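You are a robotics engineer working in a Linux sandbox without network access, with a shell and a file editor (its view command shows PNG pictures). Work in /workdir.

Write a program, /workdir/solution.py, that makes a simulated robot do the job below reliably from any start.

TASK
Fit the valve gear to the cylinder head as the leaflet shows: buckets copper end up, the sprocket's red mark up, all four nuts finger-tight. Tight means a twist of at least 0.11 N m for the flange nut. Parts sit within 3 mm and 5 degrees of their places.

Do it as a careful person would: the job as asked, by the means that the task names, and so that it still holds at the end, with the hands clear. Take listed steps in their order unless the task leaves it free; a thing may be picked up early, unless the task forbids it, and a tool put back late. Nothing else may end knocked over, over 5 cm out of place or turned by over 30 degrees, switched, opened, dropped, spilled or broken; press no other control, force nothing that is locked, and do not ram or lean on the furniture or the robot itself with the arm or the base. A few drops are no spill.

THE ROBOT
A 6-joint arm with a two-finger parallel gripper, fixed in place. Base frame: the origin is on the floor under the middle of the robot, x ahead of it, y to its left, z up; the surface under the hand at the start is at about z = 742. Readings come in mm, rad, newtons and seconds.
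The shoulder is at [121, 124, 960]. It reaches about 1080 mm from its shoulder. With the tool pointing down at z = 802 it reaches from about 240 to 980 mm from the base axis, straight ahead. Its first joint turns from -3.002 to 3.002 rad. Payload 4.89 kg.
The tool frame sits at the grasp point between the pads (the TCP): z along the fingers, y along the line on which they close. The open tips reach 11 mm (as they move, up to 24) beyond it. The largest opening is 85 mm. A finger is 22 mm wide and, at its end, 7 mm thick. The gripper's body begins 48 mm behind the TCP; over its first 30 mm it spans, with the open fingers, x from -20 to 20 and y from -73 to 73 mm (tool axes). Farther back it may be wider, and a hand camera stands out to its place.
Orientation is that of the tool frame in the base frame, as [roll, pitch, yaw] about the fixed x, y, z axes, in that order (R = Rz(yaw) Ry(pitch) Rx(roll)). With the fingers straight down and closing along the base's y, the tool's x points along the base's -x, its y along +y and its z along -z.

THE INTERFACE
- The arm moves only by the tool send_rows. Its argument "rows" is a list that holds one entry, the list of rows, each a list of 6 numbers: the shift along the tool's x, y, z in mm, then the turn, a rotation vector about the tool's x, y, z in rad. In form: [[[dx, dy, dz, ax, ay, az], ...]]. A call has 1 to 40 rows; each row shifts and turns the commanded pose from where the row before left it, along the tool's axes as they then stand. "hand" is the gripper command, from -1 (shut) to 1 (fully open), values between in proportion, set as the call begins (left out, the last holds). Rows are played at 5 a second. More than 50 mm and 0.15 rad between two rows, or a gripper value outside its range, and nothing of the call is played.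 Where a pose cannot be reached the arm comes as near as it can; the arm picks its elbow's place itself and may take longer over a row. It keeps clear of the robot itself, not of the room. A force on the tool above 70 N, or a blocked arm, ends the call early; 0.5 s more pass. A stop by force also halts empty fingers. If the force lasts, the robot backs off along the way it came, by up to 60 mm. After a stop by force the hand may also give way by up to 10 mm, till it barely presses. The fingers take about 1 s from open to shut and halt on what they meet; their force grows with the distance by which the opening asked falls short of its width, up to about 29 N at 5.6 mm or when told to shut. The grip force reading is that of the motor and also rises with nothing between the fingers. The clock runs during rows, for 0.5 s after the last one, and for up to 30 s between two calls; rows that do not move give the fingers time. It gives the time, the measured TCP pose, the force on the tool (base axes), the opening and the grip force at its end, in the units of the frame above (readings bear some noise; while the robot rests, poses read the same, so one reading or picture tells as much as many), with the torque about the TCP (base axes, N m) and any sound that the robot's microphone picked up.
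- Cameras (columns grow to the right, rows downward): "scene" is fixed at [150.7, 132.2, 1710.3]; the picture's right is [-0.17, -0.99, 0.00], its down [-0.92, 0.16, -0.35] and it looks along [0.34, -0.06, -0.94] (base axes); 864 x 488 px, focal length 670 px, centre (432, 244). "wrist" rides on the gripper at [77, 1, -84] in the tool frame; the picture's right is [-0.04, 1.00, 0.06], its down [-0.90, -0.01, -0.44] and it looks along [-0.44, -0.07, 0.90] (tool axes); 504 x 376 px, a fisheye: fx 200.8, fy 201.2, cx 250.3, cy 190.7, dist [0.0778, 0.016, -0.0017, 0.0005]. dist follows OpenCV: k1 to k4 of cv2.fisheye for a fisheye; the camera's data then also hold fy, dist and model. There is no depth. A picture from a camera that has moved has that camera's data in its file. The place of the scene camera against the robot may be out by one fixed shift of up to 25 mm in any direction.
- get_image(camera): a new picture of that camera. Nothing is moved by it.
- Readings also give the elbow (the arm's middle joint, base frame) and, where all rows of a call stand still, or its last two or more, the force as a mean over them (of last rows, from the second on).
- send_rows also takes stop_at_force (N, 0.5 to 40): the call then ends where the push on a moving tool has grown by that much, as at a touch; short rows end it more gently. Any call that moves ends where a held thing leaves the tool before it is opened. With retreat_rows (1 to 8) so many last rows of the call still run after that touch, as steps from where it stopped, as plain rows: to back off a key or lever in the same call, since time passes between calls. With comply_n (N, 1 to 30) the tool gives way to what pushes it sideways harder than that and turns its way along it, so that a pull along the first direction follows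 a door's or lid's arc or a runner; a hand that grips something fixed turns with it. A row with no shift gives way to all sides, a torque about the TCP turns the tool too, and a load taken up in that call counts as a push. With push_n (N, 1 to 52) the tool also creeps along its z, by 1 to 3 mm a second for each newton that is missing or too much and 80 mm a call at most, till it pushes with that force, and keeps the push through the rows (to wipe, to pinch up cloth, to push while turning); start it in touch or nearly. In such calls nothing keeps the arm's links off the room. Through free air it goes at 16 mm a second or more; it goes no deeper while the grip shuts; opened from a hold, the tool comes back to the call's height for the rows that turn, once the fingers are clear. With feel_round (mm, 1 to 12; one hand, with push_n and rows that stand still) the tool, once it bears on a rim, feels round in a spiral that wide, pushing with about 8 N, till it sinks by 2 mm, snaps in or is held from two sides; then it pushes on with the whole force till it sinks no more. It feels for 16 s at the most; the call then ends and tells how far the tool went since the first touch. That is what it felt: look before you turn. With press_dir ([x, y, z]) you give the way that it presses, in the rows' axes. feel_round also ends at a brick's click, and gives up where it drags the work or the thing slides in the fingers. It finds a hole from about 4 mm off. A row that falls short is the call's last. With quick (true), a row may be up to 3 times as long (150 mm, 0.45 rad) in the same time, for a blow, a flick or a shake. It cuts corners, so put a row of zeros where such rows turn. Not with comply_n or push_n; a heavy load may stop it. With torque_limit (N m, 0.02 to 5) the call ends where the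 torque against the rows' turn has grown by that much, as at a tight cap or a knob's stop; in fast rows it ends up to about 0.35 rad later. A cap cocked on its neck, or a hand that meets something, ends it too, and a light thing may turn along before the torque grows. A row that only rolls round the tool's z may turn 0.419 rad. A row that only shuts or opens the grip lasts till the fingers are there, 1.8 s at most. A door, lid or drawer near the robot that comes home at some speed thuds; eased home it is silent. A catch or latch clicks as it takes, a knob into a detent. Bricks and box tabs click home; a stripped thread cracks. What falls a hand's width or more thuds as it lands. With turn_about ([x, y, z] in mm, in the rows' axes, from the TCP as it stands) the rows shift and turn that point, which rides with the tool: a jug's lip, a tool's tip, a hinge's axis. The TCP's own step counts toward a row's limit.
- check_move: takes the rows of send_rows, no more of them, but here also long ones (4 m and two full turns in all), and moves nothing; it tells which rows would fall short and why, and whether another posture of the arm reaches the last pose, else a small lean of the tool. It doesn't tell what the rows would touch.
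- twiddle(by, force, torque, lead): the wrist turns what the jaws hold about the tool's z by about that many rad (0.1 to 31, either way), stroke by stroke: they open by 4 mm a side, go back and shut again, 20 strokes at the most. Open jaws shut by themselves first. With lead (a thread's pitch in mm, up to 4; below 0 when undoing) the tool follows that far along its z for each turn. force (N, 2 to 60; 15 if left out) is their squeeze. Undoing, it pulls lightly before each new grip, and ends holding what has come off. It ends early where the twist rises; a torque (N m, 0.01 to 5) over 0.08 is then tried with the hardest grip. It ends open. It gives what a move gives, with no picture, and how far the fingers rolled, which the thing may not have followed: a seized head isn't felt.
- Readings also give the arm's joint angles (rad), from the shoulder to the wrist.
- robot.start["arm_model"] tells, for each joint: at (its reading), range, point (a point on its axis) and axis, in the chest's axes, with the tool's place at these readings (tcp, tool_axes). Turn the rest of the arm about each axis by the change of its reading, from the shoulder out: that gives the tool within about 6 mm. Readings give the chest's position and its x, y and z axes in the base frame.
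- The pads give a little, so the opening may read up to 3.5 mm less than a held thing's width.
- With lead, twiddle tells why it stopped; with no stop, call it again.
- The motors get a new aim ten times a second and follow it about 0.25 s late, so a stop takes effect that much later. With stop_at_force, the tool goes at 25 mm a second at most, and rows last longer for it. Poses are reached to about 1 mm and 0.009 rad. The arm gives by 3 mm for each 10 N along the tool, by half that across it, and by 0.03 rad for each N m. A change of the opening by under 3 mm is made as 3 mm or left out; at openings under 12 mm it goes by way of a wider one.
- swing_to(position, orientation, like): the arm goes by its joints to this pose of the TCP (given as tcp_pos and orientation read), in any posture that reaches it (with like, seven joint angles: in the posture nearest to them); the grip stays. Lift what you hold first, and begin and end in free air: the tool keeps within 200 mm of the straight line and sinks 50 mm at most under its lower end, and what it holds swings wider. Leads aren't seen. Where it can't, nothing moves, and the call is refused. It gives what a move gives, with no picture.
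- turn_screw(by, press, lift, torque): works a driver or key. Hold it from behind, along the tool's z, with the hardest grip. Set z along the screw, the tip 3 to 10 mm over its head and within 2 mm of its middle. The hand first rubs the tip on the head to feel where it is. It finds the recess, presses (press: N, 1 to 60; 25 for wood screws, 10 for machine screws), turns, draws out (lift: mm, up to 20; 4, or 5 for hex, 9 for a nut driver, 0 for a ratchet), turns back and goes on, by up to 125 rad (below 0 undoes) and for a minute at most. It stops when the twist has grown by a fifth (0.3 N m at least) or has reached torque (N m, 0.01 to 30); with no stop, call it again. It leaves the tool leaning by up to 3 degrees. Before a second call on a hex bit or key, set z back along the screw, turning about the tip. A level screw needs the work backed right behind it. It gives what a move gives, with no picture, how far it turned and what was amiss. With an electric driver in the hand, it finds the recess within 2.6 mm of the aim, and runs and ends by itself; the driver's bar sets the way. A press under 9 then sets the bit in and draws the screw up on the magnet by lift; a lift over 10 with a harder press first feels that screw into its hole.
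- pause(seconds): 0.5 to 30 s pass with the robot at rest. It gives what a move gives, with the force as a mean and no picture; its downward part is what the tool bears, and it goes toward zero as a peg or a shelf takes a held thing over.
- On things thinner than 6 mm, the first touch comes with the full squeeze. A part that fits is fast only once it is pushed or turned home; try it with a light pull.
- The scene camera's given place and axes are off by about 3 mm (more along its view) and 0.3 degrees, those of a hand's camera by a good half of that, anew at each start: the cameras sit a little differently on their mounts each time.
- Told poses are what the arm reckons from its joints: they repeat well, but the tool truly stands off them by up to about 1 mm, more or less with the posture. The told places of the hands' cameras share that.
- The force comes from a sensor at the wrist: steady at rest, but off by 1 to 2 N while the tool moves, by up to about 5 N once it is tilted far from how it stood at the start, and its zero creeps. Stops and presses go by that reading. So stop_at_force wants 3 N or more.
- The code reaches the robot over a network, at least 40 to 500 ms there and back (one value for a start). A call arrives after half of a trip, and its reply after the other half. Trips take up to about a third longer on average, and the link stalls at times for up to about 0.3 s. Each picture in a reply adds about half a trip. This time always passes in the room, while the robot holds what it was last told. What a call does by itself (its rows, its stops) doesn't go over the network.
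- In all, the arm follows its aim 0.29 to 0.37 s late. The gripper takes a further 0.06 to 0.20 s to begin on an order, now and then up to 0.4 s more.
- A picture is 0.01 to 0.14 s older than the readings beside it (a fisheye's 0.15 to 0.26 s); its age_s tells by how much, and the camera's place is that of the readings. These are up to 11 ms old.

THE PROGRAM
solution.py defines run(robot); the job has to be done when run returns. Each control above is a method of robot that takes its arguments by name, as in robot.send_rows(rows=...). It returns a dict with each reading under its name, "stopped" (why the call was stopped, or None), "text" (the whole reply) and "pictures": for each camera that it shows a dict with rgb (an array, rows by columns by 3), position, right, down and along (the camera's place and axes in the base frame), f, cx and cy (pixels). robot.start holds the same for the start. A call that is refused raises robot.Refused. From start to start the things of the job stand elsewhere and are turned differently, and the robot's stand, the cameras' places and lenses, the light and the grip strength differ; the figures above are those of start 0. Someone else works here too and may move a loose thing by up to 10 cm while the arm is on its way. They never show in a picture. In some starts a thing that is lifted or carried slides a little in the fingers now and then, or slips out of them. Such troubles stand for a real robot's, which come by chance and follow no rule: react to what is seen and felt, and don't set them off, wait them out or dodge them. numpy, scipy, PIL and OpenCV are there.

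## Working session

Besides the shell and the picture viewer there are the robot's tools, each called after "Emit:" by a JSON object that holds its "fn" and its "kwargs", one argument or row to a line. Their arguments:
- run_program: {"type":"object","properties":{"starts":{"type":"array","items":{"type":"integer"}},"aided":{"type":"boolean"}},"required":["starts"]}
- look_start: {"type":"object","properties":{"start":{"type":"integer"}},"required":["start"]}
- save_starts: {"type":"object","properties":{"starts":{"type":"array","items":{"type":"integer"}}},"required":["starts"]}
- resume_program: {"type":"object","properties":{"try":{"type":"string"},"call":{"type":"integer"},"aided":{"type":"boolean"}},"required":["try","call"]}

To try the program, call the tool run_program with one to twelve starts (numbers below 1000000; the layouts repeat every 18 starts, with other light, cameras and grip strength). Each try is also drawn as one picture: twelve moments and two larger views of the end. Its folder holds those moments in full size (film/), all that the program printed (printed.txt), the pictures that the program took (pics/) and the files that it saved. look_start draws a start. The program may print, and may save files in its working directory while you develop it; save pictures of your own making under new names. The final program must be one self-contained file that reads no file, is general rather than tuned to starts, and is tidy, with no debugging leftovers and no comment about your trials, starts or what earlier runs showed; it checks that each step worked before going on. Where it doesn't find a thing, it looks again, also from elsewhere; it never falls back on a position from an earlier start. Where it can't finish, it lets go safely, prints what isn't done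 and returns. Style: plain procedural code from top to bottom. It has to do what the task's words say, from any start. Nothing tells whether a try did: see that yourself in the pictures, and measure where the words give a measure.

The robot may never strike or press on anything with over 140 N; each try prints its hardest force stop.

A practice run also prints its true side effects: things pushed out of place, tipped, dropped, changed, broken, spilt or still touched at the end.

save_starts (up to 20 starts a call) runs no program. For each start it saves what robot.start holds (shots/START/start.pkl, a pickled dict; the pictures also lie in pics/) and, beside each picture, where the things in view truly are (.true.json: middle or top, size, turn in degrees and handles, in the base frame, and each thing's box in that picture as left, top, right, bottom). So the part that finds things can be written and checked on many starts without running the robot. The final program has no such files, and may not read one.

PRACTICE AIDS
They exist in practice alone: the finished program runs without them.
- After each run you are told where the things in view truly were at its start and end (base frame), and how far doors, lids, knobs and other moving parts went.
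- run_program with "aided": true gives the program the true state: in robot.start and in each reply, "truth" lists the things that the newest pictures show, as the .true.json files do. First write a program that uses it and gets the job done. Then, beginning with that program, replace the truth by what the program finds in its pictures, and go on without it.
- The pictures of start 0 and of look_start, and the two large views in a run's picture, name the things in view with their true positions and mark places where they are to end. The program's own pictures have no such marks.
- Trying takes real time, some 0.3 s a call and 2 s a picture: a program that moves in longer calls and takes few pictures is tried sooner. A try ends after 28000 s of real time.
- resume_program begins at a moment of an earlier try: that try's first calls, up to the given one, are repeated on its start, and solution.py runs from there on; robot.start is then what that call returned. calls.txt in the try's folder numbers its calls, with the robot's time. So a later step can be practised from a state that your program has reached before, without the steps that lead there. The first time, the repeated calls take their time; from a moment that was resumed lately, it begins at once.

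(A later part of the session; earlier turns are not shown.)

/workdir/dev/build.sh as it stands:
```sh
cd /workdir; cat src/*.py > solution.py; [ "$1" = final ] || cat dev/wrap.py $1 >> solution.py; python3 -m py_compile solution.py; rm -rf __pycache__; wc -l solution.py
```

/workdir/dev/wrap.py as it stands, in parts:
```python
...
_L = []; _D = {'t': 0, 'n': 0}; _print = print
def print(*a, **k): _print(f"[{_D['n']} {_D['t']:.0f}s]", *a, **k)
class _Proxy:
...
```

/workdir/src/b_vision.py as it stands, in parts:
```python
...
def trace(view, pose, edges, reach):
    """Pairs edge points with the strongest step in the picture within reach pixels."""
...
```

```bash
cd /workdir && python3 - <<'E'
s=open('dev/wrap.py').read()
s=s.replace("""_print(f"[{_D['n']} {_D['t']:.0f}s]", *a, **k)""","""_print(f"[{_D['n']} {_D['t']:.0f}s]", *a, file=open('trace.txt', 'a'))""")
open('dev/wrap.py','w').write(s)
E
grep -v "held_as\|twiddle\|nut" runs/010_start3/printed.txt | cut -c1-230; echo; grep "find" runs/010_start16/printed.txt | head -9| cut -c1-260; grep -h "seated\|put" runs/010_start{1,13,16}/printed.txt | grep -v nut | cut -c1-120 | grep -v "bucket"
```

```text
[17 29s]    calibrate [ 360.5 -409.7  783.9] [  -0.     0.  -137.6] fix [-0.5  0.1 -0. ] [-0.3  0.1 -0.1] gains [1.05 0.98 0.98]
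[29 44s]    find holder [-205.6 -144.6  -52.2] [-0.3  0.1 -0.4] 0.86
[29 44s]    find cradle [ -25.  -154.1  -53.1] [ 0.4 -0.1  0.1] 0.61
[29 44s]    find camshaft [  35.  -195.4  -31.4] [ 10.9  -3.  -16.3] 0.65
[29 44s]    find pipe [-205.1 -145.   -19. ] [ 0.   0.1 -1. ] 0.91
[29 44s]    find cap [267.9   8.3 -43.4] [ -0.   -0.2 135.1] 1.00 | [145.9 -23.8 -42.8] [ 0.1 -0.2 18.9] 0.97
[29 44s]    find bucket [-108.5 -132.6  -38.9] [-0.1 -0.1  0. ] 1.01 | [-180.    39.8  -38.2] [-0.  0. -0.] 0.99 | [-183.4  107.7  -38. ] [ 0.1 -0.1 -0. ] 0.96 | [-276.6 -147.2  -38.5] [-0.1  0.1 -0. ] 0.95
[30 44s]    plan bucket cost 17.1 take [-108.61 -132.52  -13.36   -0.     -0.      1.05] give [-75.     0.    20.5   -0.    -0.    -1.57] room 15.1
[43 76s] put bucket head [-0.49  0.21] touched False short -0.6 off [ 0.44 -0.16]
[47 80s] seated bucket [ 0.2 -0.2 -0.1] [ 0. -0.  0.] 0.85
[48 80s]    plan bucket cost 15.4 take [-179.94   39.83  -12.71   -0.      0.     -0.  ] give [-25.     0.    20.5   -0.    -0.    -1.57] room 20.0
[64 103s]    stop: stopped in row 4: the force on the tool changed by as much a F [0.2, -0.3, -0.7] gap 25.7
[64 103s] put bucket head [-0.35  0.14] touched True short 12.9 off [-0.53 -0.12]
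[68 107s] seated bucket [ 0.8 -0.4 -0.2] [-0.  0.  0.] 0.75
[69 107s]    plan bucket cost 14.5 take [-183.44  107.68  -12.53    0.     -0.     -0.  ] give [25.    0.   20.5  -0.   -0.   -1.57] room 20.0
[83 129s]    stop: stopped in row 3: the force on the tool changed by as much a F [2.0, 2.7, -1.6] gap 25.7
[83 129s] put bucket head [-0.2   0.21] touched True short 13.6 off [-0.68 -0.41]
[87 133s] seated bucket [-0.2  0.1 -0.1] [ 0. -0.  0.] 0.83
[88 133s]    plan bucket cost 16.1 take [-276.52 -147.17  -13.01   -0.      0.      1.22] give [75.    0.   20.5  -0.   -0.   -1.57] room 18.2
[104 161s] put bucket head [-0.35 -0.14] touched False short -0.1 off [0.44 0.31]
[108 165s] seated bucket [ 0.9 -0.4 -0.2] [-0.  0.  0.] 0.75
[109 165s]    plan pipe cost 4.2 take [-205.03 -144.96   20.04    0.      0.      1.55] give [-0.   44.3  54.   -0.   -0.   -1.57] room 20.0
[125 194s] put pipe head [-0.33  0.65] touched False short 0.5 off [ 0.24 -0.18]
[129 198s] seated pipe [-0.3 -0.2  0.1] [-0. -0. -0.] 0.64
[132 198s]    plan camshaft cost 25.2 take [  38.74 -197.19  -13.17    0.02   -0.06   -1.85] give [ 5.    2.69 39.8  -0.15 -0.   -1.57] room 3.3
[147 218s] put camshaft head [-0.38  0.27] touched False short 1.1 off [ 0.45 -0.18]
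[151 222s] seated camshaft [ 0.2 -0.2  0.1] [ 0.07 -0.   -0.  ] 0.49
[152 222s]    plan cap cost 15.5 take [267.98   8.27 -20.4    0.     0.    -0.78] give [-50.  -0.  54.   0.  -0.   0.] room 20.0
[170 246s]    stop: stopped in row 4: the force on the tool changed by as much a F [-0.1, -0.3, -0.5] gap 16.0
[170 246s] put cap head [-0.08 -0.13] touched True short 21.1 off [-0.08  0.39]
[174 250s] seated cap [-0.2 -0.4 -0. ] [ 0.   -0.    0.01] 0.75
[175 250s]    plan cap cost 385.9 take [145.81 -23.82 -19.82   0.    -0.     0.33] give [50. -0. 54.  0. -0.  0.] room -10.0
[183 259s]    stop: stopped in row 4: the force on the tool changed by as much a F [-2.6, 1.6, 0.7] gap 27.7
[183 259s] the fingers met something beside the cap
[196 275s]    find cap [145.8 -23.9 -42.8] [ 0.1 -0.  18.8] 0.97
[197 275s]    plan cap cost 373.9 take [145.82 -24.   -19.82   0.     0.     0.33] give [50. -0. 54.  0. -0.  0.] room -9.9
[207 288s]    stop: stopped in row 4: the force on the tool changed by as much a F [-2.6, 1.6, -0.2] gap 26.9
[207 288s] the fingers met something beside the cap
[220 304s]    find cap [145.6 -23.9 -42.8] [ 0.  -0.1 18.9] 0.96
[221 304s]    plan cap cost 389.7 take [145.63 -23.92 -19.75   0.    -0.     0.33] give [50. -0. 54.  0. -0.  0.] room -10.1
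[226 312s]    stop: stopped in row 2: the force on the tool changed by as much a F [-3.0, 1.7, 2.1] gap 26.9
[226 312s] the hand met something
[239 329s]    find cap [145.7 -23.6 -42.8] [ 0.2  0.  18.8] 0.96
[239 329s] a cap could not be fitted
[257 353s]    find cap [146.1 -24.  -42.7] [-0.1 -0.  19. ] 0.95
[276 375s]    stop: stopped in row 5: the force on the tool changed by as much a F [-0.3, -0.4, 0.5] gap 14.0
[301 558s]    stop: stopped in row 4: the force on the tool changed by as much a F [-0.3, -0.4, 0.8] gap 14.8
[324 738s]    stop: stopped in row 4: the force on the tool changed by as much a F [-0.2, 0.2, -0.2] gap 13.3
[344 920s]    stop: stopped in row 5: the force on the tool changed by as much a F [0.0, 0.1, 0.3] gap 13.3
[350 1079s] END cpu 20

[29 48s]    find holder [-204.3 -144.6  -51.4] [ 0.   0.2 -0.1] 0.82
[29 48s]    find cradle 
[29 48s]    find camshaft [  43.7 -219.3  -33.8] [  2.8  -4.1 165.6] 0.69
[29 48s]    find pipe [-203.9 -144.6  -19. ] [ 0.1  0.1 -1. ] 0.86
[29 48s]    find cap [202.7 -15.1 -42.3] [ 0.2  0.1 -0.1] 0.99 | [246.9 176.  -41.5] [ -0.2  -0.5 141.5] 0.88
[29 48s]    find bucket [-160.2    5.7  -38.2] [0.1 0.1 0. ] 0.87 | [-134.5 -133.6  -38.1] [-0.   0.1 -0. ] 0.86 | [-217.7   31.2  -38.3] [0.3 0.2 0. ] 0.85 | [-293.2  -98.2  -38.8] [0.2 0.2 0. ] 0.78
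[29 48s]    find nut [222.1 -87.  -44.8] [ 0. -0. -0.] 0.86 | [142.9 -19.7 -44.3] [-0. -0.  0.] 0.84 | [-74.2 -72.7 -44.6] [0.1 0.  0. ] 0.80
[29 48s]    find nut [-23.4  85.2 -45. ] [-180.   -0.  180.] 0.75
[52 91s]    find camshaft [  43.7 -219.4  -33.9] [  2.9  -4.1 165.7] 0.70
[121 194s] put pipe head [-0.12  0.36] touched True short 0.9 off [-0.21 -0.17]
[125 198s] seated pipe [ 0.2 -0.3  0. ] [ 0. -0. -0.] 0.68
[142 219s] put camshaft head [-0.28  0.29] touched False short 0.4 off [-0.13 -0.18]
[146 224s] seated camshaft [-0.4  0.   0.1] [ 0.05  0.   -0.  ] 0.45
[163 248s] put cap head [-0.06 -0.16] touched False short 0.6 off [0.56 0.2 ]
[167 252s] seated cap [-0.1 -0.3 -0. ] [-0. -0. -0.] 0.63
[181 272s] put cap head [ 0.11 -0.56] touched False short -0.3 off [0.01 0.7 ]
[185 276s] seated cap [-0.3  0.8 -0.1] [-0.    0.    0.02] 0.59
[124 187s] put pipe head [-0.02  0.36] touched False short 0.2 off [ 0.25 -0.69]
[128 191s] seated pipe [-0.4  0.1 -0. ] [-0.   -0.    0.01] 0.63
[145 211s] put camshaft head [-0.09  0.01] touched False short 0.5 off [-0.09 -0.2 ]
[149 215s] seated camshaft [-0.7 -0.1  0.4] [-0.    0.01  0.  ] 0.44
[169 241s] put cap head [0.07 0.08] touched False short 0.8 off [ 0.16 -0.06]
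[173 245s] seated cap [-0.  -0.3 -0. ] [ 0.  0. -0.] 0.65
[187 264s] put cap head [ 0.04 -0.22] touched False short 0.5 off [0.36 0.46]
[191 268s] seated cap [-0.5 -0.3  0. ] [0.   0.   0.02] 0.68
[194 316s] put pipe head [0.06 0.32] touched False short 1.1 off [-0.06 -0.46]
[198 321s] seated pipe [ 0.4 -0.2 -0.1] [-0. -0.  0.] 0.65
[217 349s] put camshaft head [-0.05 -0.13] touched True short 13.7 off [-0.37 -0.01]
[221 354s] seated camshaft [ 1.8 -0.4  2.6] [-0.01  0.03 -0.02] 0.17
[238 380s] put cap head [0.12 0.01] touched False short 0.6 off [-0.09  0.12]
[242 384s] seated cap [ 0.1  0.  -0.1] [-0.  0.  0.] 0.55
[259 409s] put cap head [ 0.27 -0.42] touched True short 4.4 off [ 0.03 -0.15]
[263 413s] seated cap [1.1 3.3 0.1] [-0.    0.    0.01] 0.51
```

View /workdir/runs/010_start1/film.png

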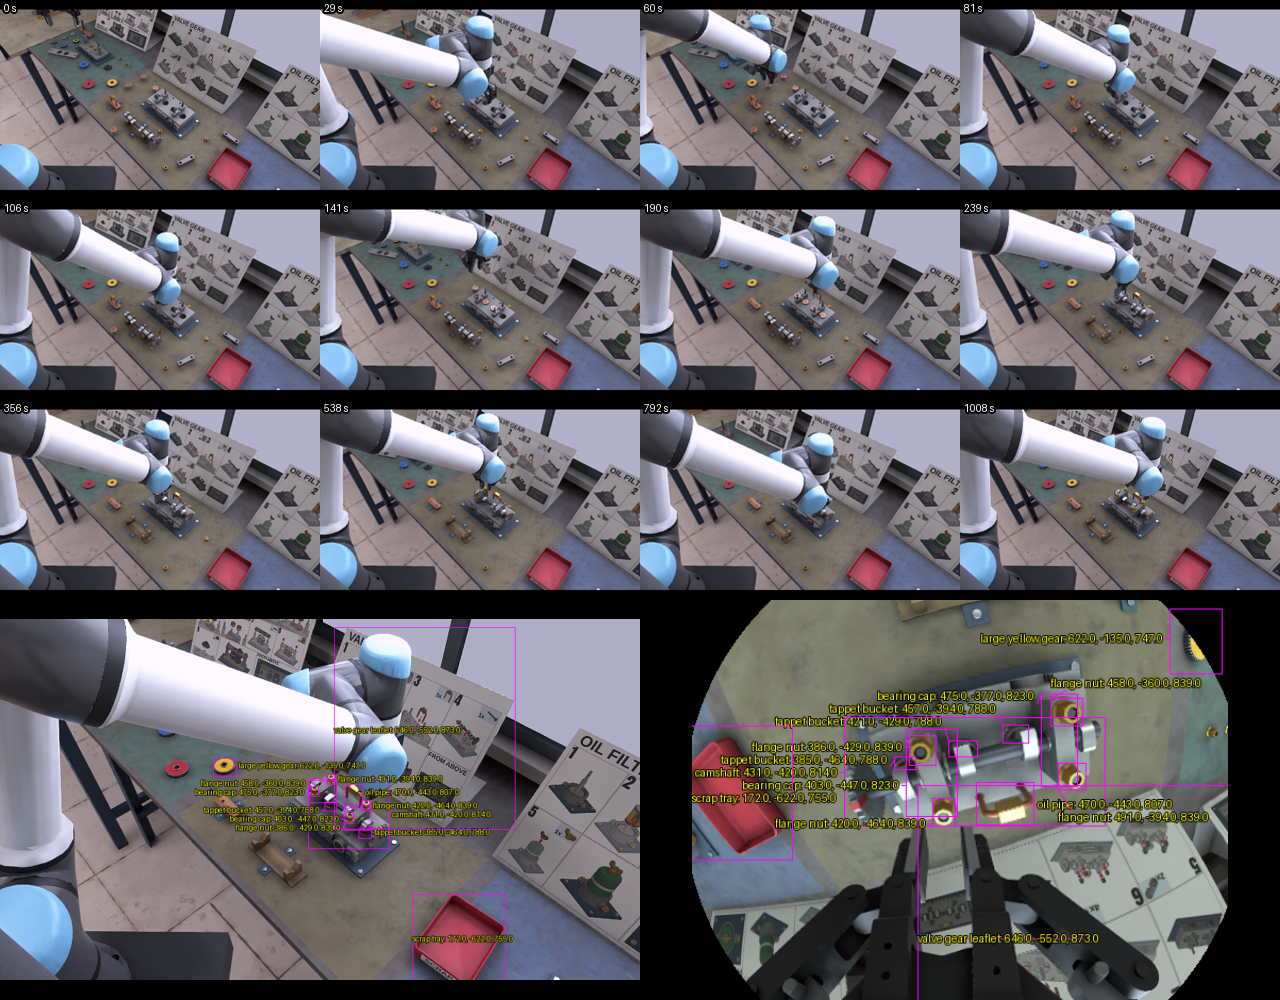

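```bash
cd /workdir && wc -l src/*.py && cat src/a_shapes.py src/b_vision.py
```

```text
  221 src/a_shapes.py
  243 src/b_vision.py
  128 src/c_arm.py
  170 src/d_find.py
  153 src/e_work.py
  915 total
"""Fits the valve gear to the cylinder head: buckets, oil pipe, camshaft, caps, nuts.

Lengths are in mm and poses are 4 x 4 matrices. Once the head is found, all poses are in the
bench frame: its origin is the middle of the head's top face, x runs along the camshaft's
seat and y points away from the robot.
"""
from types import SimpleNamespace

import cv2
import numpy as np
from numpy.linalg import inv, norm
from scipy.spatial.transform import Rotation

PI = np.pi
SAME = np.eye(4)
TABLE = -52.0


# ---------------------------------------------------------------- poses

def shift(x=0.0, y=0.0, z=0.0):
    pose = np.eye(4)
    pose[:3, 3] = x, y, z
    return pose


def turn(x=0.0, y=0.0, z=0.0):
    pose = np.eye(4)
    pose[:3, :3] = cv2.Rodrigues(np.array([x, y, z], float))[0]
    return pose


def nudge(step):
    return shift(*step[:3]) @ turn(*step[3:6])


def turn_of(pose):
    return Rotation.from_matrix(pose[:3, :3]).as_rotvec()


def carried(pose, points):
    return np.asarray(points) @ pose[:3, :3].T + pose[:3, 3]


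def unit(vectors):
    return vectors / (norm(vectors, axis=-1, keepdims=True) + 1e-9)


# ---------------------------------------------------------------- shapes
# A shape has convex solids, each a list of planes, and edge samples, each made of a point,
# a tangent and the normals of the two faces that meet there.

ALONG_X = turn(*[2 * PI / 3 / 3 ** 0.5] * 3)


def circle(radius, x=0.0, y=0.0, corners=24):
    angles = np.arange(corners) * 2 * PI / corners
    return np.c_[x + radius * np.cos(angles), y + radius * np.sin(angles)]


def oblong(x0, x1, y0, y1):
    return np.array([[x0, y0], [x1, y0], [x1, y1], [x0, y1]], float)


def mark(outline, z, facing=1):
    """The border of a hole or of a darker patch on a face that looks up or down."""
    sides = np.roll(outline, -1, 0) - outline
    ends = np.r_[0, np.cumsum(norm(sides, axis=1))]
    count = max(12, int(ends[-1] / 2))
    way = (np.arange(count) + 0.5) * ends[-1] / count
    side = np.searchsorted(ends, way) - 1
    edges = np.zeros((count, 4, 3))
    edges[:, 1, :2] = unit(sides)[side]
    edges[:, 0, :2] = outline[side] + edges[:, 1, :2] * (way - ends[side])[:, None]
    edges[:, 0, 2] = z
    edges[:, 1] *= facing
    edges[:, 2, 2] = facing
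    return {"edges": edges, "solids": []}


def prism(outline, low, high):
    """A convex, counter-clockwise outline drawn out along z."""
    up = np.array([0.0, 0.0, 1.0])
    corners = np.c_[outline, np.zeros(len(outline))]
    normals = np.cross(unit(np.roll(corners, -1, 0) - corners), up)
    rims = np.vstack([mark(outline, low, -1)["edges"], mark(outline, high)["edges"]])
    rims[:, 3] = np.cross(rims[:, 1], rims[:, 2])
    heights = np.linspace(low, high, int((high - low) / 2) + 2)[1:-1]
    posts = [[corner + z * up, up, normals[i - 1], normals[i]]
             for i, corner in enumerate(corners) for z in heights]
    planes = np.vstack([np.c_[normals, (normals * corners).sum(1)], [0, 0, 1, high], [0, 0, -1, -low]])
    return {"edges": np.vstack([rims, np.reshape(posts, (-1, 4, 3))]), "solids": [planes]}


def block(x0, x1, y0, y1, z0, z1):
    return prism(oblong(x0, x1, y0, y1), z0, z1)


def top_of(shape):
    heights = shape["edges"][:, 0, 2]
    return dict(shape, edges=shape["edges"][heights == heights.max()])


def bulk_of(shape):
    return dict(shape, edges=shape["edges"][:0])


def joined(shapes):
    return {"edges": np.vstack([shape["edges"] for shape in shapes]),
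            "solids": [solid for shape in shapes for solid in shape["solids"]]}


def posed(pose, shape):
    edges = shape["edges"] @ pose[:3, :3].T
    edges[:, 0] += pose[:3, 3]
    solids = []
    for planes in shape["solids"]:
        normals = planes[:, :3] @ pose[:3, :3].T
        solids.append(np.c_[normals, planes[:, 3] + normals @ pose[:3, 3]])
    return {"edges": edges, "solids": solids}


BORES = (-75.0, -25.0, 25.0, 75.0)
STUDS = [(x, y) for x in (-50.0, 50.0) for y in (-24.0, 24.0)]


def head_shape():
    shapes = [top_of(block(-97.2, 97.2, -41, 53.4, -46, 0)), top_of(block(-124, 124, -61.5, 61.5, TABLE, -46.5)),
              bulk_of(block(-97, 97, -53, -41, -40, -8))]
    shapes += [mark(circle(14, x), 0) for x in BORES]
    shapes += [mark(circle(3.6, x, 44.3), 0) for x in (-20, 20)]
    shapes += [bulk_of(block(x - 8, x + 8, -10, 10, 0, 15)) for x in (-50, 50)]
    for x, y in STUDS:
        shapes.append(top_of(block(x - 8, x + 8, *sorted(np.sign(y) * np.array([9.3, 33])), 0, 22)))
        shapes.append(prism(circle(3.85, x, y, 16), 20, 51))
        shapes.append(top_of(prism(circle(5.3, np.sign(x) * 115, np.sign(y) * 52.5, 12), -46, -42)))
    return joined(shapes)


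def bucket_shape():
    return joined([prism(circle(12.9, corners=32), -13.5, 13.5), mark(circle(10.6), 13.5)])


def pipe_shape():
    shapes = [block(-10.4, 10.4, -5.9, 5.9, 15, 29)]
    for side in (-1, 1):
        path = np.array([(20, -29), (20, 13.7), (17.6, 19.6), (11.5, 22), (9, 22)]) * [side, 1]
        for (x, z), (dx, dz) in zip(path, np.diff(path, axis=0)):
            tube = prism(circle(2.9, corners=16), 0, np.hypot(dx, dz))
            tube["edges"] = tube["edges"][tube["edges"][:, 1, 2] > 0]
            shapes.append(posed(shift(x, 0, z) @ turn(y=np.arctan2(dx, dz)), tube))
    return joined(shapes)


def camshaft_shape():
    lobe = np.vstack([circle(4.7, 11.2, corners=18)[[-2, -1, 0, 1, 2]], circle(11.3)[4:21]])
    shapes = [prism(circle(7.4), -89.5, 113.5), prism(circle(26), 106, 113), block(-2.7, 2.7, 10, 27.5, 105.5, 113.5)]
    shapes += [prism(circle(8.9), x - 9, x + 9) for x in (-50, 50)]
    shapes += [prism(circle(11.3), x - 1.3, x + 1.3) for x in (39.5, 60.5)]
    shapes += [posed(turn(z=nose), prism(lobe, x - 6, x + 6)) for x, nose in zip(BORES, (0.63, 2.59, 2.86, 0.46))]
    return posed(ALONG_X, joined(shapes))


def cap_shape():
    shapes = [block(-8, 8, -33, 33, -9, 9)]
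    for side in (-1, 1):
        shapes += [mark(circle(4.2, 0, y), 9 * side, side) for y in (-24, 24)]
        shapes.append(posed(ALONG_X, mark(circle(9.3, 0, -9)[:13], 8 * side, side)))
    cap = joined(shapes)
    points = cap["edges"][:, 0]
    return dict(cap, edges=cap["edges"][(abs(points[:, 1]) > 9.3) | (points[:, 2] > -8.9)])


def nut_shape():
    return joined([prism(circle(8.3), -7, -5), prism(circle(6.7), -5.5, 7),
                   mark(circle(3.4), 7), mark(circle(3.4), -7, -1)])


def stand_shape(length, width, height, posts=()):
    """A wooden block, bolted down by two tabs."""
    shapes = [block(-length / 2, length / 2, -width / 2, width / 2, 0, height)]
    for side in (-1, 1):
        y = side * (width / 2 + 10)
        shapes += [top_of(block(-11, 11, y - 10, y + 10, 0, 3)), top_of(prism(circle(4.5, 0, y, 12), 3, 7))]
        shapes += [block(x - 6, x + 6, 16 * side - 4, 16 * side + 4, height, 37) for x in posts]
    return joined(shapes)


def leaflet_shape():
    """The lower border of a sheet that leans back from its foot and is lighter than the bench."""
    edges = mark(oblong(-210, 210, 0, 290)[::-1], 0)["edges"]
    return posed(LEAFLET_LEAN, {"edges": edges[edges[:, 0, 1] < 150], "solids": []})


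LEAFLET_LEAN = turn(x=1.105)
SHAPES = {"head": head_shape(), "bucket": bucket_shape(), "pipe": pipe_shape(), "camshaft": camshaft_shape(),
          "cap": cap_shape(), "nut": nut_shape(), "holder": stand_shape(70, 28, 16),
          "cradle": stand_shape(138, 42, 6, (-50, 50)), "leaflet": leaflet_shape()}

RED, COPPER, BRASS = 0.1, 0.72, 1.28
SPOTS = {"bucket": [(COPPER, np.c_[circle(7, corners=4), [13.5] * 4])],
         "nut": [(BRASS, np.c_[circle(5.2, corners=6), [5] * 6])],
         "pipe": [(COPPER, np.array([(x, 0, z) for x, z in ((-18, 19), (-14, 21.5), (14, 21.5), (18, 19))])),
                  (BRASS, np.c_[oblong(-6, 6, -3, 3), [25] * 4])],
         "camshaft": [(RED, np.array([(109.5, 0, 26)]))]}


def finger_reach(gap):
    return np.interp(gap, [30, 43, 66, 85], [24, 22, 17, 11])


def hand_boxes(gap):
    """Boxes (x0, x1, y0, y1, z0, z1) round the fingers and the gripper's body, in the tool frame."""
    tip, half = finger_reach(gap), gap / 2
    boxes = [(-38, 38, -64, 64, -150, -75), (-20, 20, -half - 20, half + 20, -75, -48)]
    for thick, width, z0, z1 in ((7, 11, tip - 6, tip), (14, 11, tip - 40, tip - 6),
                                 (32, 18, tip - 62, tip - 40), (min(46, 74 - half), 20, -75, tip - 62)):
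        boxes += [(-width, width, half, half + thick, z0, z1), (-width, width, -half - thick, -half, z0, z1)]
    return np.array(boxes)


# ---------------------------------------------------------------- pictures

def make_view(picture, tool=None, gap=85.0, gains=1.0):
    """A picture with its camera's pose and a mask of where it shows the room."""
    view = {key: picture[key] for key in ("f", "cx", "cy")}
    view.update(fy=picture.get("fy", picture["f"]), dist=picture.get("dist"), eye=SAME)
    rgb = np.asarray(picture["rgb"], np.float32)
    view["rgb"] = cv2.GaussianBlur(rgb, (0, 0), 0.6) * np.float32(gains * 100 / max(np.median(rgb), 10))
    eye = shift(*picture["position"])
    eye[:3, :3] = Rotation.from_matrix(np.array([picture[k] for k in ("right", "down", "along")]).T).as_matrix()
    clear = np.zeros(rgb.shape[:2], np.uint8)
    clear[3:-3, 3:-3] = 1
    if tool is not None:
        clear *= cv2.circle(np.zeros_like(clear), (int(view["cx"]), int(view["cy"])), rgb.shape[1] // 2 - 6, 1, -1)
        view["mount"] = inv(tool) @ eye
        for box in hand_boxes(gap):
            spots = np.stack(np.meshgrid(*[np.linspace(*span, 5) for span in box.reshape(3, 2)]), -1)
            pixels = project(view, carried(inv(view["mount"]), spots.reshape(-1, 3)))
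            cv2.fillConvexPoly(clear, cv2.convexHull(np.round(pixels).astype(np.int32)), 0)
    view.update(eye=eye, tool=tool, clear=clear, field=edge_field(view["rgb"]))
    return view


def project(view, points):
    q = (points - view["eye"][:3, 3]) @ view["eye"][:3, :3]
    if view["dist"] is None:
        scale = 1 / np.maximum(q[..., 2], 1)
    else:
        off = np.hypot(q[..., 0], q[..., 1]) + 1e-9
        angle = np.arctan2(off, q[..., 2])
        scale = angle * np.polyval([*view["dist"][::-1], 1], angle ** 2) / off
    return np.stack([view["cx"] + view["f"] * q[..., 0] * scale, view["cy"] + view["fy"] * q[..., 1] * scale], -1)


def sample(image, pixels, how=cv2.INTER_LINEAR):
    """The image's values at a list or a table of pixels; zero outside it."""
    if pixels.size == 0:
        return np.zeros(pixels.shape[:-1] + image.shape[2:], image.dtype)
    if pixels.ndim == 2:
        return sample(image, pixels[None], how)[0]
    return cv2.remap(image, pixels.astype(np.float32), None, how)


def edge_field(rgb, blur=0.7):
    """Edge directions as vectors at twice their angle, of length near 1 on clear edges."""
    logs = np.log(np.maximum(rgb, 0) + 25)
    gx, gy = cv2.Scharr(logs, -1, 1, 0) / 32, cv2.Scharr(logs, -1, 0, 1) / 32
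    mean = np.full((1, 3), 1 / 3)
    xx, yy, xy = [cv2.GaussianBlur(cv2.transform(p, mean), (0, 0), blur) for p in (gx * gx, gy * gy, gx * gy)]
    return np.dstack([xx - yy, 2 * xy]) / (xx + yy + 0.03 ** 2)[..., None]


def doubled(directions):
    x, y = np.moveaxis(unit(directions), -1, 0)
    return np.stack([x * x - y * y, 2 * x * y], -1)


def hidden(points, eye, solids):
    """Which points have one of the solids between them and the eye."""
    if not solids or not len(points):
        return np.zeros(len(points), bool)
    planes = np.vstack(solids)
    firsts = np.cumsum([0] + [len(solid) for solid in solids[:-1]])
    room = planes[:, 3] - 0.15 - points @ planes[:, :3].T
    rate = (eye - points) @ planes[:, :3].T + 1e-9
    enter = np.maximum.reduceat(np.where(rate < 0, room / rate, 0), firsts, 1)
    leave = np.minimum.reduceat(np.where(rate > 0, room / rate, 1), firsts, 1)
    return (np.maximum(enter, 0) < np.minimum(leave, 1)).any(1)


def edges_facing(kind, pose, eye):
    """The edges, in the thing's own frame, that show from the eye."""
    edges = SHAPES[kind]["edges"]
    eye = carried(inv(pose), eye)
    front = np.einsum("nk,nfk->nf", eye - edges[:, 0], edges[:, 2:]) > 0
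    sharp = (edges[:, 2] * edges[:, 3]).sum(1) < 0.7
    end_on = abs((unit(eye - edges[:, 0]) * edges[:, 1]).sum(1)) > 0.95
    edges = edges[front.any(1) & (sharp | ~front.all(1)) & ~end_on]
    return edges[~hidden(edges[:, 0], eye, SHAPES[kind]["solids"])]


def edges_seen(view, kind, pose, screens):
    edges = edges_facing(kind, pose, view["eye"][:3, 3])
    points = carried(pose, edges[:, 0])
    clear = sample(view["clear"], project(view, points), cv2.INTER_NEAREST) > 0
    return edges[clear & ~hidden(points, view["eye"][:3, 3], screens)]


def edge_pixels(view, pose, edges):
    """Where edges lie in a picture, and the directions across them."""
    pixels = project(view, carried(pose, edges[:, 0]))
    along = project(view, carried(pose, edges[:, 0] + 0.2 * edges[:, 1])) - pixels
    return pixels, unit(along[:, ::-1] * [1, -1])


def agreement(view, pose, edges):
    pixels, across = edge_pixels(view, pose, edges)
    votes = (sample(view["field"], pixels) * doubled(across)).sum(1)
    inside, outside = [sample(view["rgb"], pixels + side * across)[:, 1:].sum(1) for side in (0.5, -0.5)]
    return np.where((inside > 1.15 * outside) & ~edges[:, 3].any(1), -abs(votes), votes)


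def match(views, kind, pose, screens=()):
    """How well the pictures bear out a thing's edges: near 0 by chance, 1 at best."""
    votes = np.concatenate([agreement(view, pose, edges_seen(view, kind, pose, screens)) for view in views])
    return votes.sum() / (len(votes) + 5)


def tints(rgb):
    """Colours as complex numbers: how much redder than green, and how much greener than blue."""
    logs = np.log(np.maximum(rgb, 0) + 10)
    return logs[..., 0] - logs[..., 1] + 1j * (logs[..., 1] - logs[..., 2])


def likeness(rgb, hue):
    tint = tints(rgb)
    return np.minimum(abs(tint) / 0.65, 1) ** 2 * np.exp(-((np.angle(tint) - hue) / 0.3) ** 2)


def colour_match(views, kind, pose):
    """How well a thing's coloured spots show their colours, each in its best picture."""
    return np.mean([np.max([likeness(sample(view["rgb"], project(view, carried(pose, spots))), hue)
                            for view in views], 0).mean() for hue, spots in SPOTS[kind]])


def trace(view, pose, edges, reach):
    """Pairs edge points with the strongest step in the picture within reach pixels."""
    pixels, across = edge_pixels(view, pose, edges)
    offsets = np.arange(-reach - 1, reach + 1.01, 0.25)
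    values = sample(view["rgb"], pixels[:, None] + offsets[:, None] * across[:, None], cv2.INTER_CUBIC)
    changes, offsets = values[:, 4:] - values[:, :-4], offsets[3:-3]
    is_mark = ~edges[:, 3].any(1)
    steps = norm(changes, axis=2) * ~(is_mark[:, None] & (changes[..., 1:].sum(2) > 0))
    before, here, after = steps[:, :-2], steps[:, 1:-1], steps[:, 2:]
    peaks = np.sqrt(here) * ((here >= before) & (here >= after) & (here > 5)) / (1 + (offsets / reach) ** 2)
    found = peaks.max(1) > 0
    at = np.arange(len(edges)), peaks.argmax(1)
    fine = 0.125 * (before[at] - after[at]) / np.minimum(before[at] - 2 * here[at] + after[at], -1e-6)
    pixels = pixels + (offsets[at[1]] + fine)[:, None] * across
    return edges[found, 0], pixels[found], across[found]


def misfit(view, pose, traced):
    points, pixels, across = traced
    return ((project(view, carried(pose, points)) - pixels) * across).sum(1)


def adjust(arrange, kind, spread, screens=(), reaches=(4, 3, 2, 1.5, 1.5)):
    """The numbers for which arrange(numbers), a list of (view, pose), fits the pictures best.

    spread tells how far from zero each number is likely to be; where it is zero, the number stays.
    """
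    basis = np.diag(np.array(spread, float))[np.nonzero(spread)]
    values = np.zeros(len(basis))
    for stage, reach in enumerate(reaches):
        pairs = arrange(values @ basis)
        if stage % 3 == 0:
            edges = [edges_seen(view, kind, pose, screens) for view, pose in pairs]
        traces = [trace(view, pose, seen, reach) for (view, pose), seen in zip(pairs, edges)]
        errors = np.array([np.concatenate([misfit(*pair, traced) for pair, traced in zip(arrange(v @ basis), traces)])
                           for v in [values, *(values + 0.001 * np.eye(len(basis)))]])
        slopes = (errors[1:] - errors[0]) / 0.001
        step = np.zeros(len(basis))
        for _ in range(8):
            weighted = slopes / (1 + ((errors[0] + step @ slopes) / (reach / 4)) ** 2)
            step = -np.linalg.solve(weighted @ slopes.T + np.eye(len(basis)), weighted @ errors[0] + values)
        values += step
    return values @ basis


def stirred(pose, step):
    """The pose shifted along, and turned in place about, the axes of the frame that it is given in."""
    return shift(*pose[:3, 3]) @ nudge(step) @ shift(*-pose[:3, 3]) @ pose


def fit(views, kind, pose, spread, screens=(), reaches=(4, 3, 2, 1.5, 1.5)):
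    step = adjust(lambda v: [(view, stirred(pose, v)) for view in views], kind, spread, screens, reaches)
    return stirred(pose, step)


def level_grid(area, cell, z):
    x, y = np.meshgrid(np.arange(area[0], area[1], cell), np.arange(area[2], area[3], cell))
    return np.dstack([x, y, np.full_like(x, z, float)])


def from_above(views, area, cell, z, work=np.copy):
    """A map of the level z; each cell comes from the picture that looks most squarely down on it."""
    grid = level_grid(area, cell, z)
    chart, best = None, np.full(grid.shape[:2], np.inf)
    for view in views:
        pixels = project(view, grid)
        layer = work(cv2.remap(view["rgb"], pixels.astype(np.float32), None, cv2.INTER_LINEAR,
                               borderMode=cv2.BORDER_REPLICATE))
        chart = np.zeros_like(layer) if chart is None else chart
        slant = np.hypot(grid[..., 0] - view["eye"][0, 3], grid[..., 1] - view["eye"][1, 3])
        better = (slant < best) & (sample(view["clear"], pixels, cv2.INTER_NEAREST) > 0)
        chart[better], best[better] = layer[better], slant[better]
    return chart


def sweep(views, kind, rest, area, count, headings=(0, 2 * PI), cell=1.5):
    """The likeliest poses of a thing that lies like rest, anywhere in the area, turned any way."""
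    edges = edges_facing(kind, rest, rest[:3, 3] + [0.1, 0.1, 400])
    edges = edges[np.random.default_rng(0).permutation(len(edges))[:200]]
    points = carried(rest, edges[:, 0])
    wanted = doubled(edges[:, 1] @ rest[:2, :3].T) @ [-1, 1j]
    radius = norm(points[:, :2], axis=1).max() + 3
    margin = int(radius / cell) + 2
    wide = np.array(area) + margin * cell * np.array([-1, 1, -1, 1])
    layer = np.unique(np.round((points[:, 2].max() - points[:, 2]) / (4 * cell)), return_inverse=True)[1]
    charts = [from_above(views, wide, cell, points[layer == i, 2].mean(), edge_field).view(np.complex64)[..., 0]
              for i in range(layer.max() + 1)]
    busy = cv2.dilate(abs(charts[np.bincount(layer).argmax()]), np.ones((int(30 / cell),) * 2)) > 0.6
    row, column = np.nonzero(busy[margin:-margin, margin:-margin])
    for hue, spots in SPOTS.get(kind, ()):
        spots = carried(rest, spots)
        points = np.vstack([spots, points])
        wanted = np.r_[[4.0] * len(spots), wanted]
        layer = np.r_[[len(charts)] * len(spots), layer]
        charts.append(likeness(from_above(views, wide, cell, spots[:, 2].mean()), hue))
    turning = 2 * (np.arange(len(points)) >= len(points) - len(edges))
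    columns, charts, found = busy.shape[1], np.array(charts, np.complex64).ravel(), []
    for heading in np.linspace(*headings, int(np.ptp(headings) * radius / (2.5 * cell)) + 1, endpoint=False):
        offsets = np.round(carried(turn(z=heading), points)[:, :2] / cell).astype(int) @ [1, columns] + layer * busy.size
        weights = (wanted * np.exp(-1j * turning * heading)).astype(np.complex64)
        cells = (row + margin) * columns + column + margin
        scores = np.zeros(len(cells), np.float32)
        for i, (offset, weight) in enumerate(zip(offsets, weights)):
            scores += (charts[cells + offset] * weight).real
            if i % 32 == 31 and len(cells) > 200 * count:
                keep = np.argpartition(-scores, len(cells) // 8)[:len(cells) // 8]
                cells, scores = cells[keep], scores[keep]
        found.append(np.c_[scores, wide[0] + cells % columns * cell, wide[2] + cells // columns * cell,
                           np.full(len(cells), heading)])
    found, poses = np.vstack(found), []
    while len(found) and len(poses) < count:
        _, x, y, heading = found[found[:, 0].argmax()]
        poses.append(shift(x, y) @ turn(z=heading) @ rest)
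        other_way = (np.cos(found[:, 3] - heading) < 0.5) & (np.ptp(headings) > 4)
        found = found[(np.hypot(found[:, 1] - x, found[:, 2] - y) > 7 * cell) | other_way]
    return poses
```

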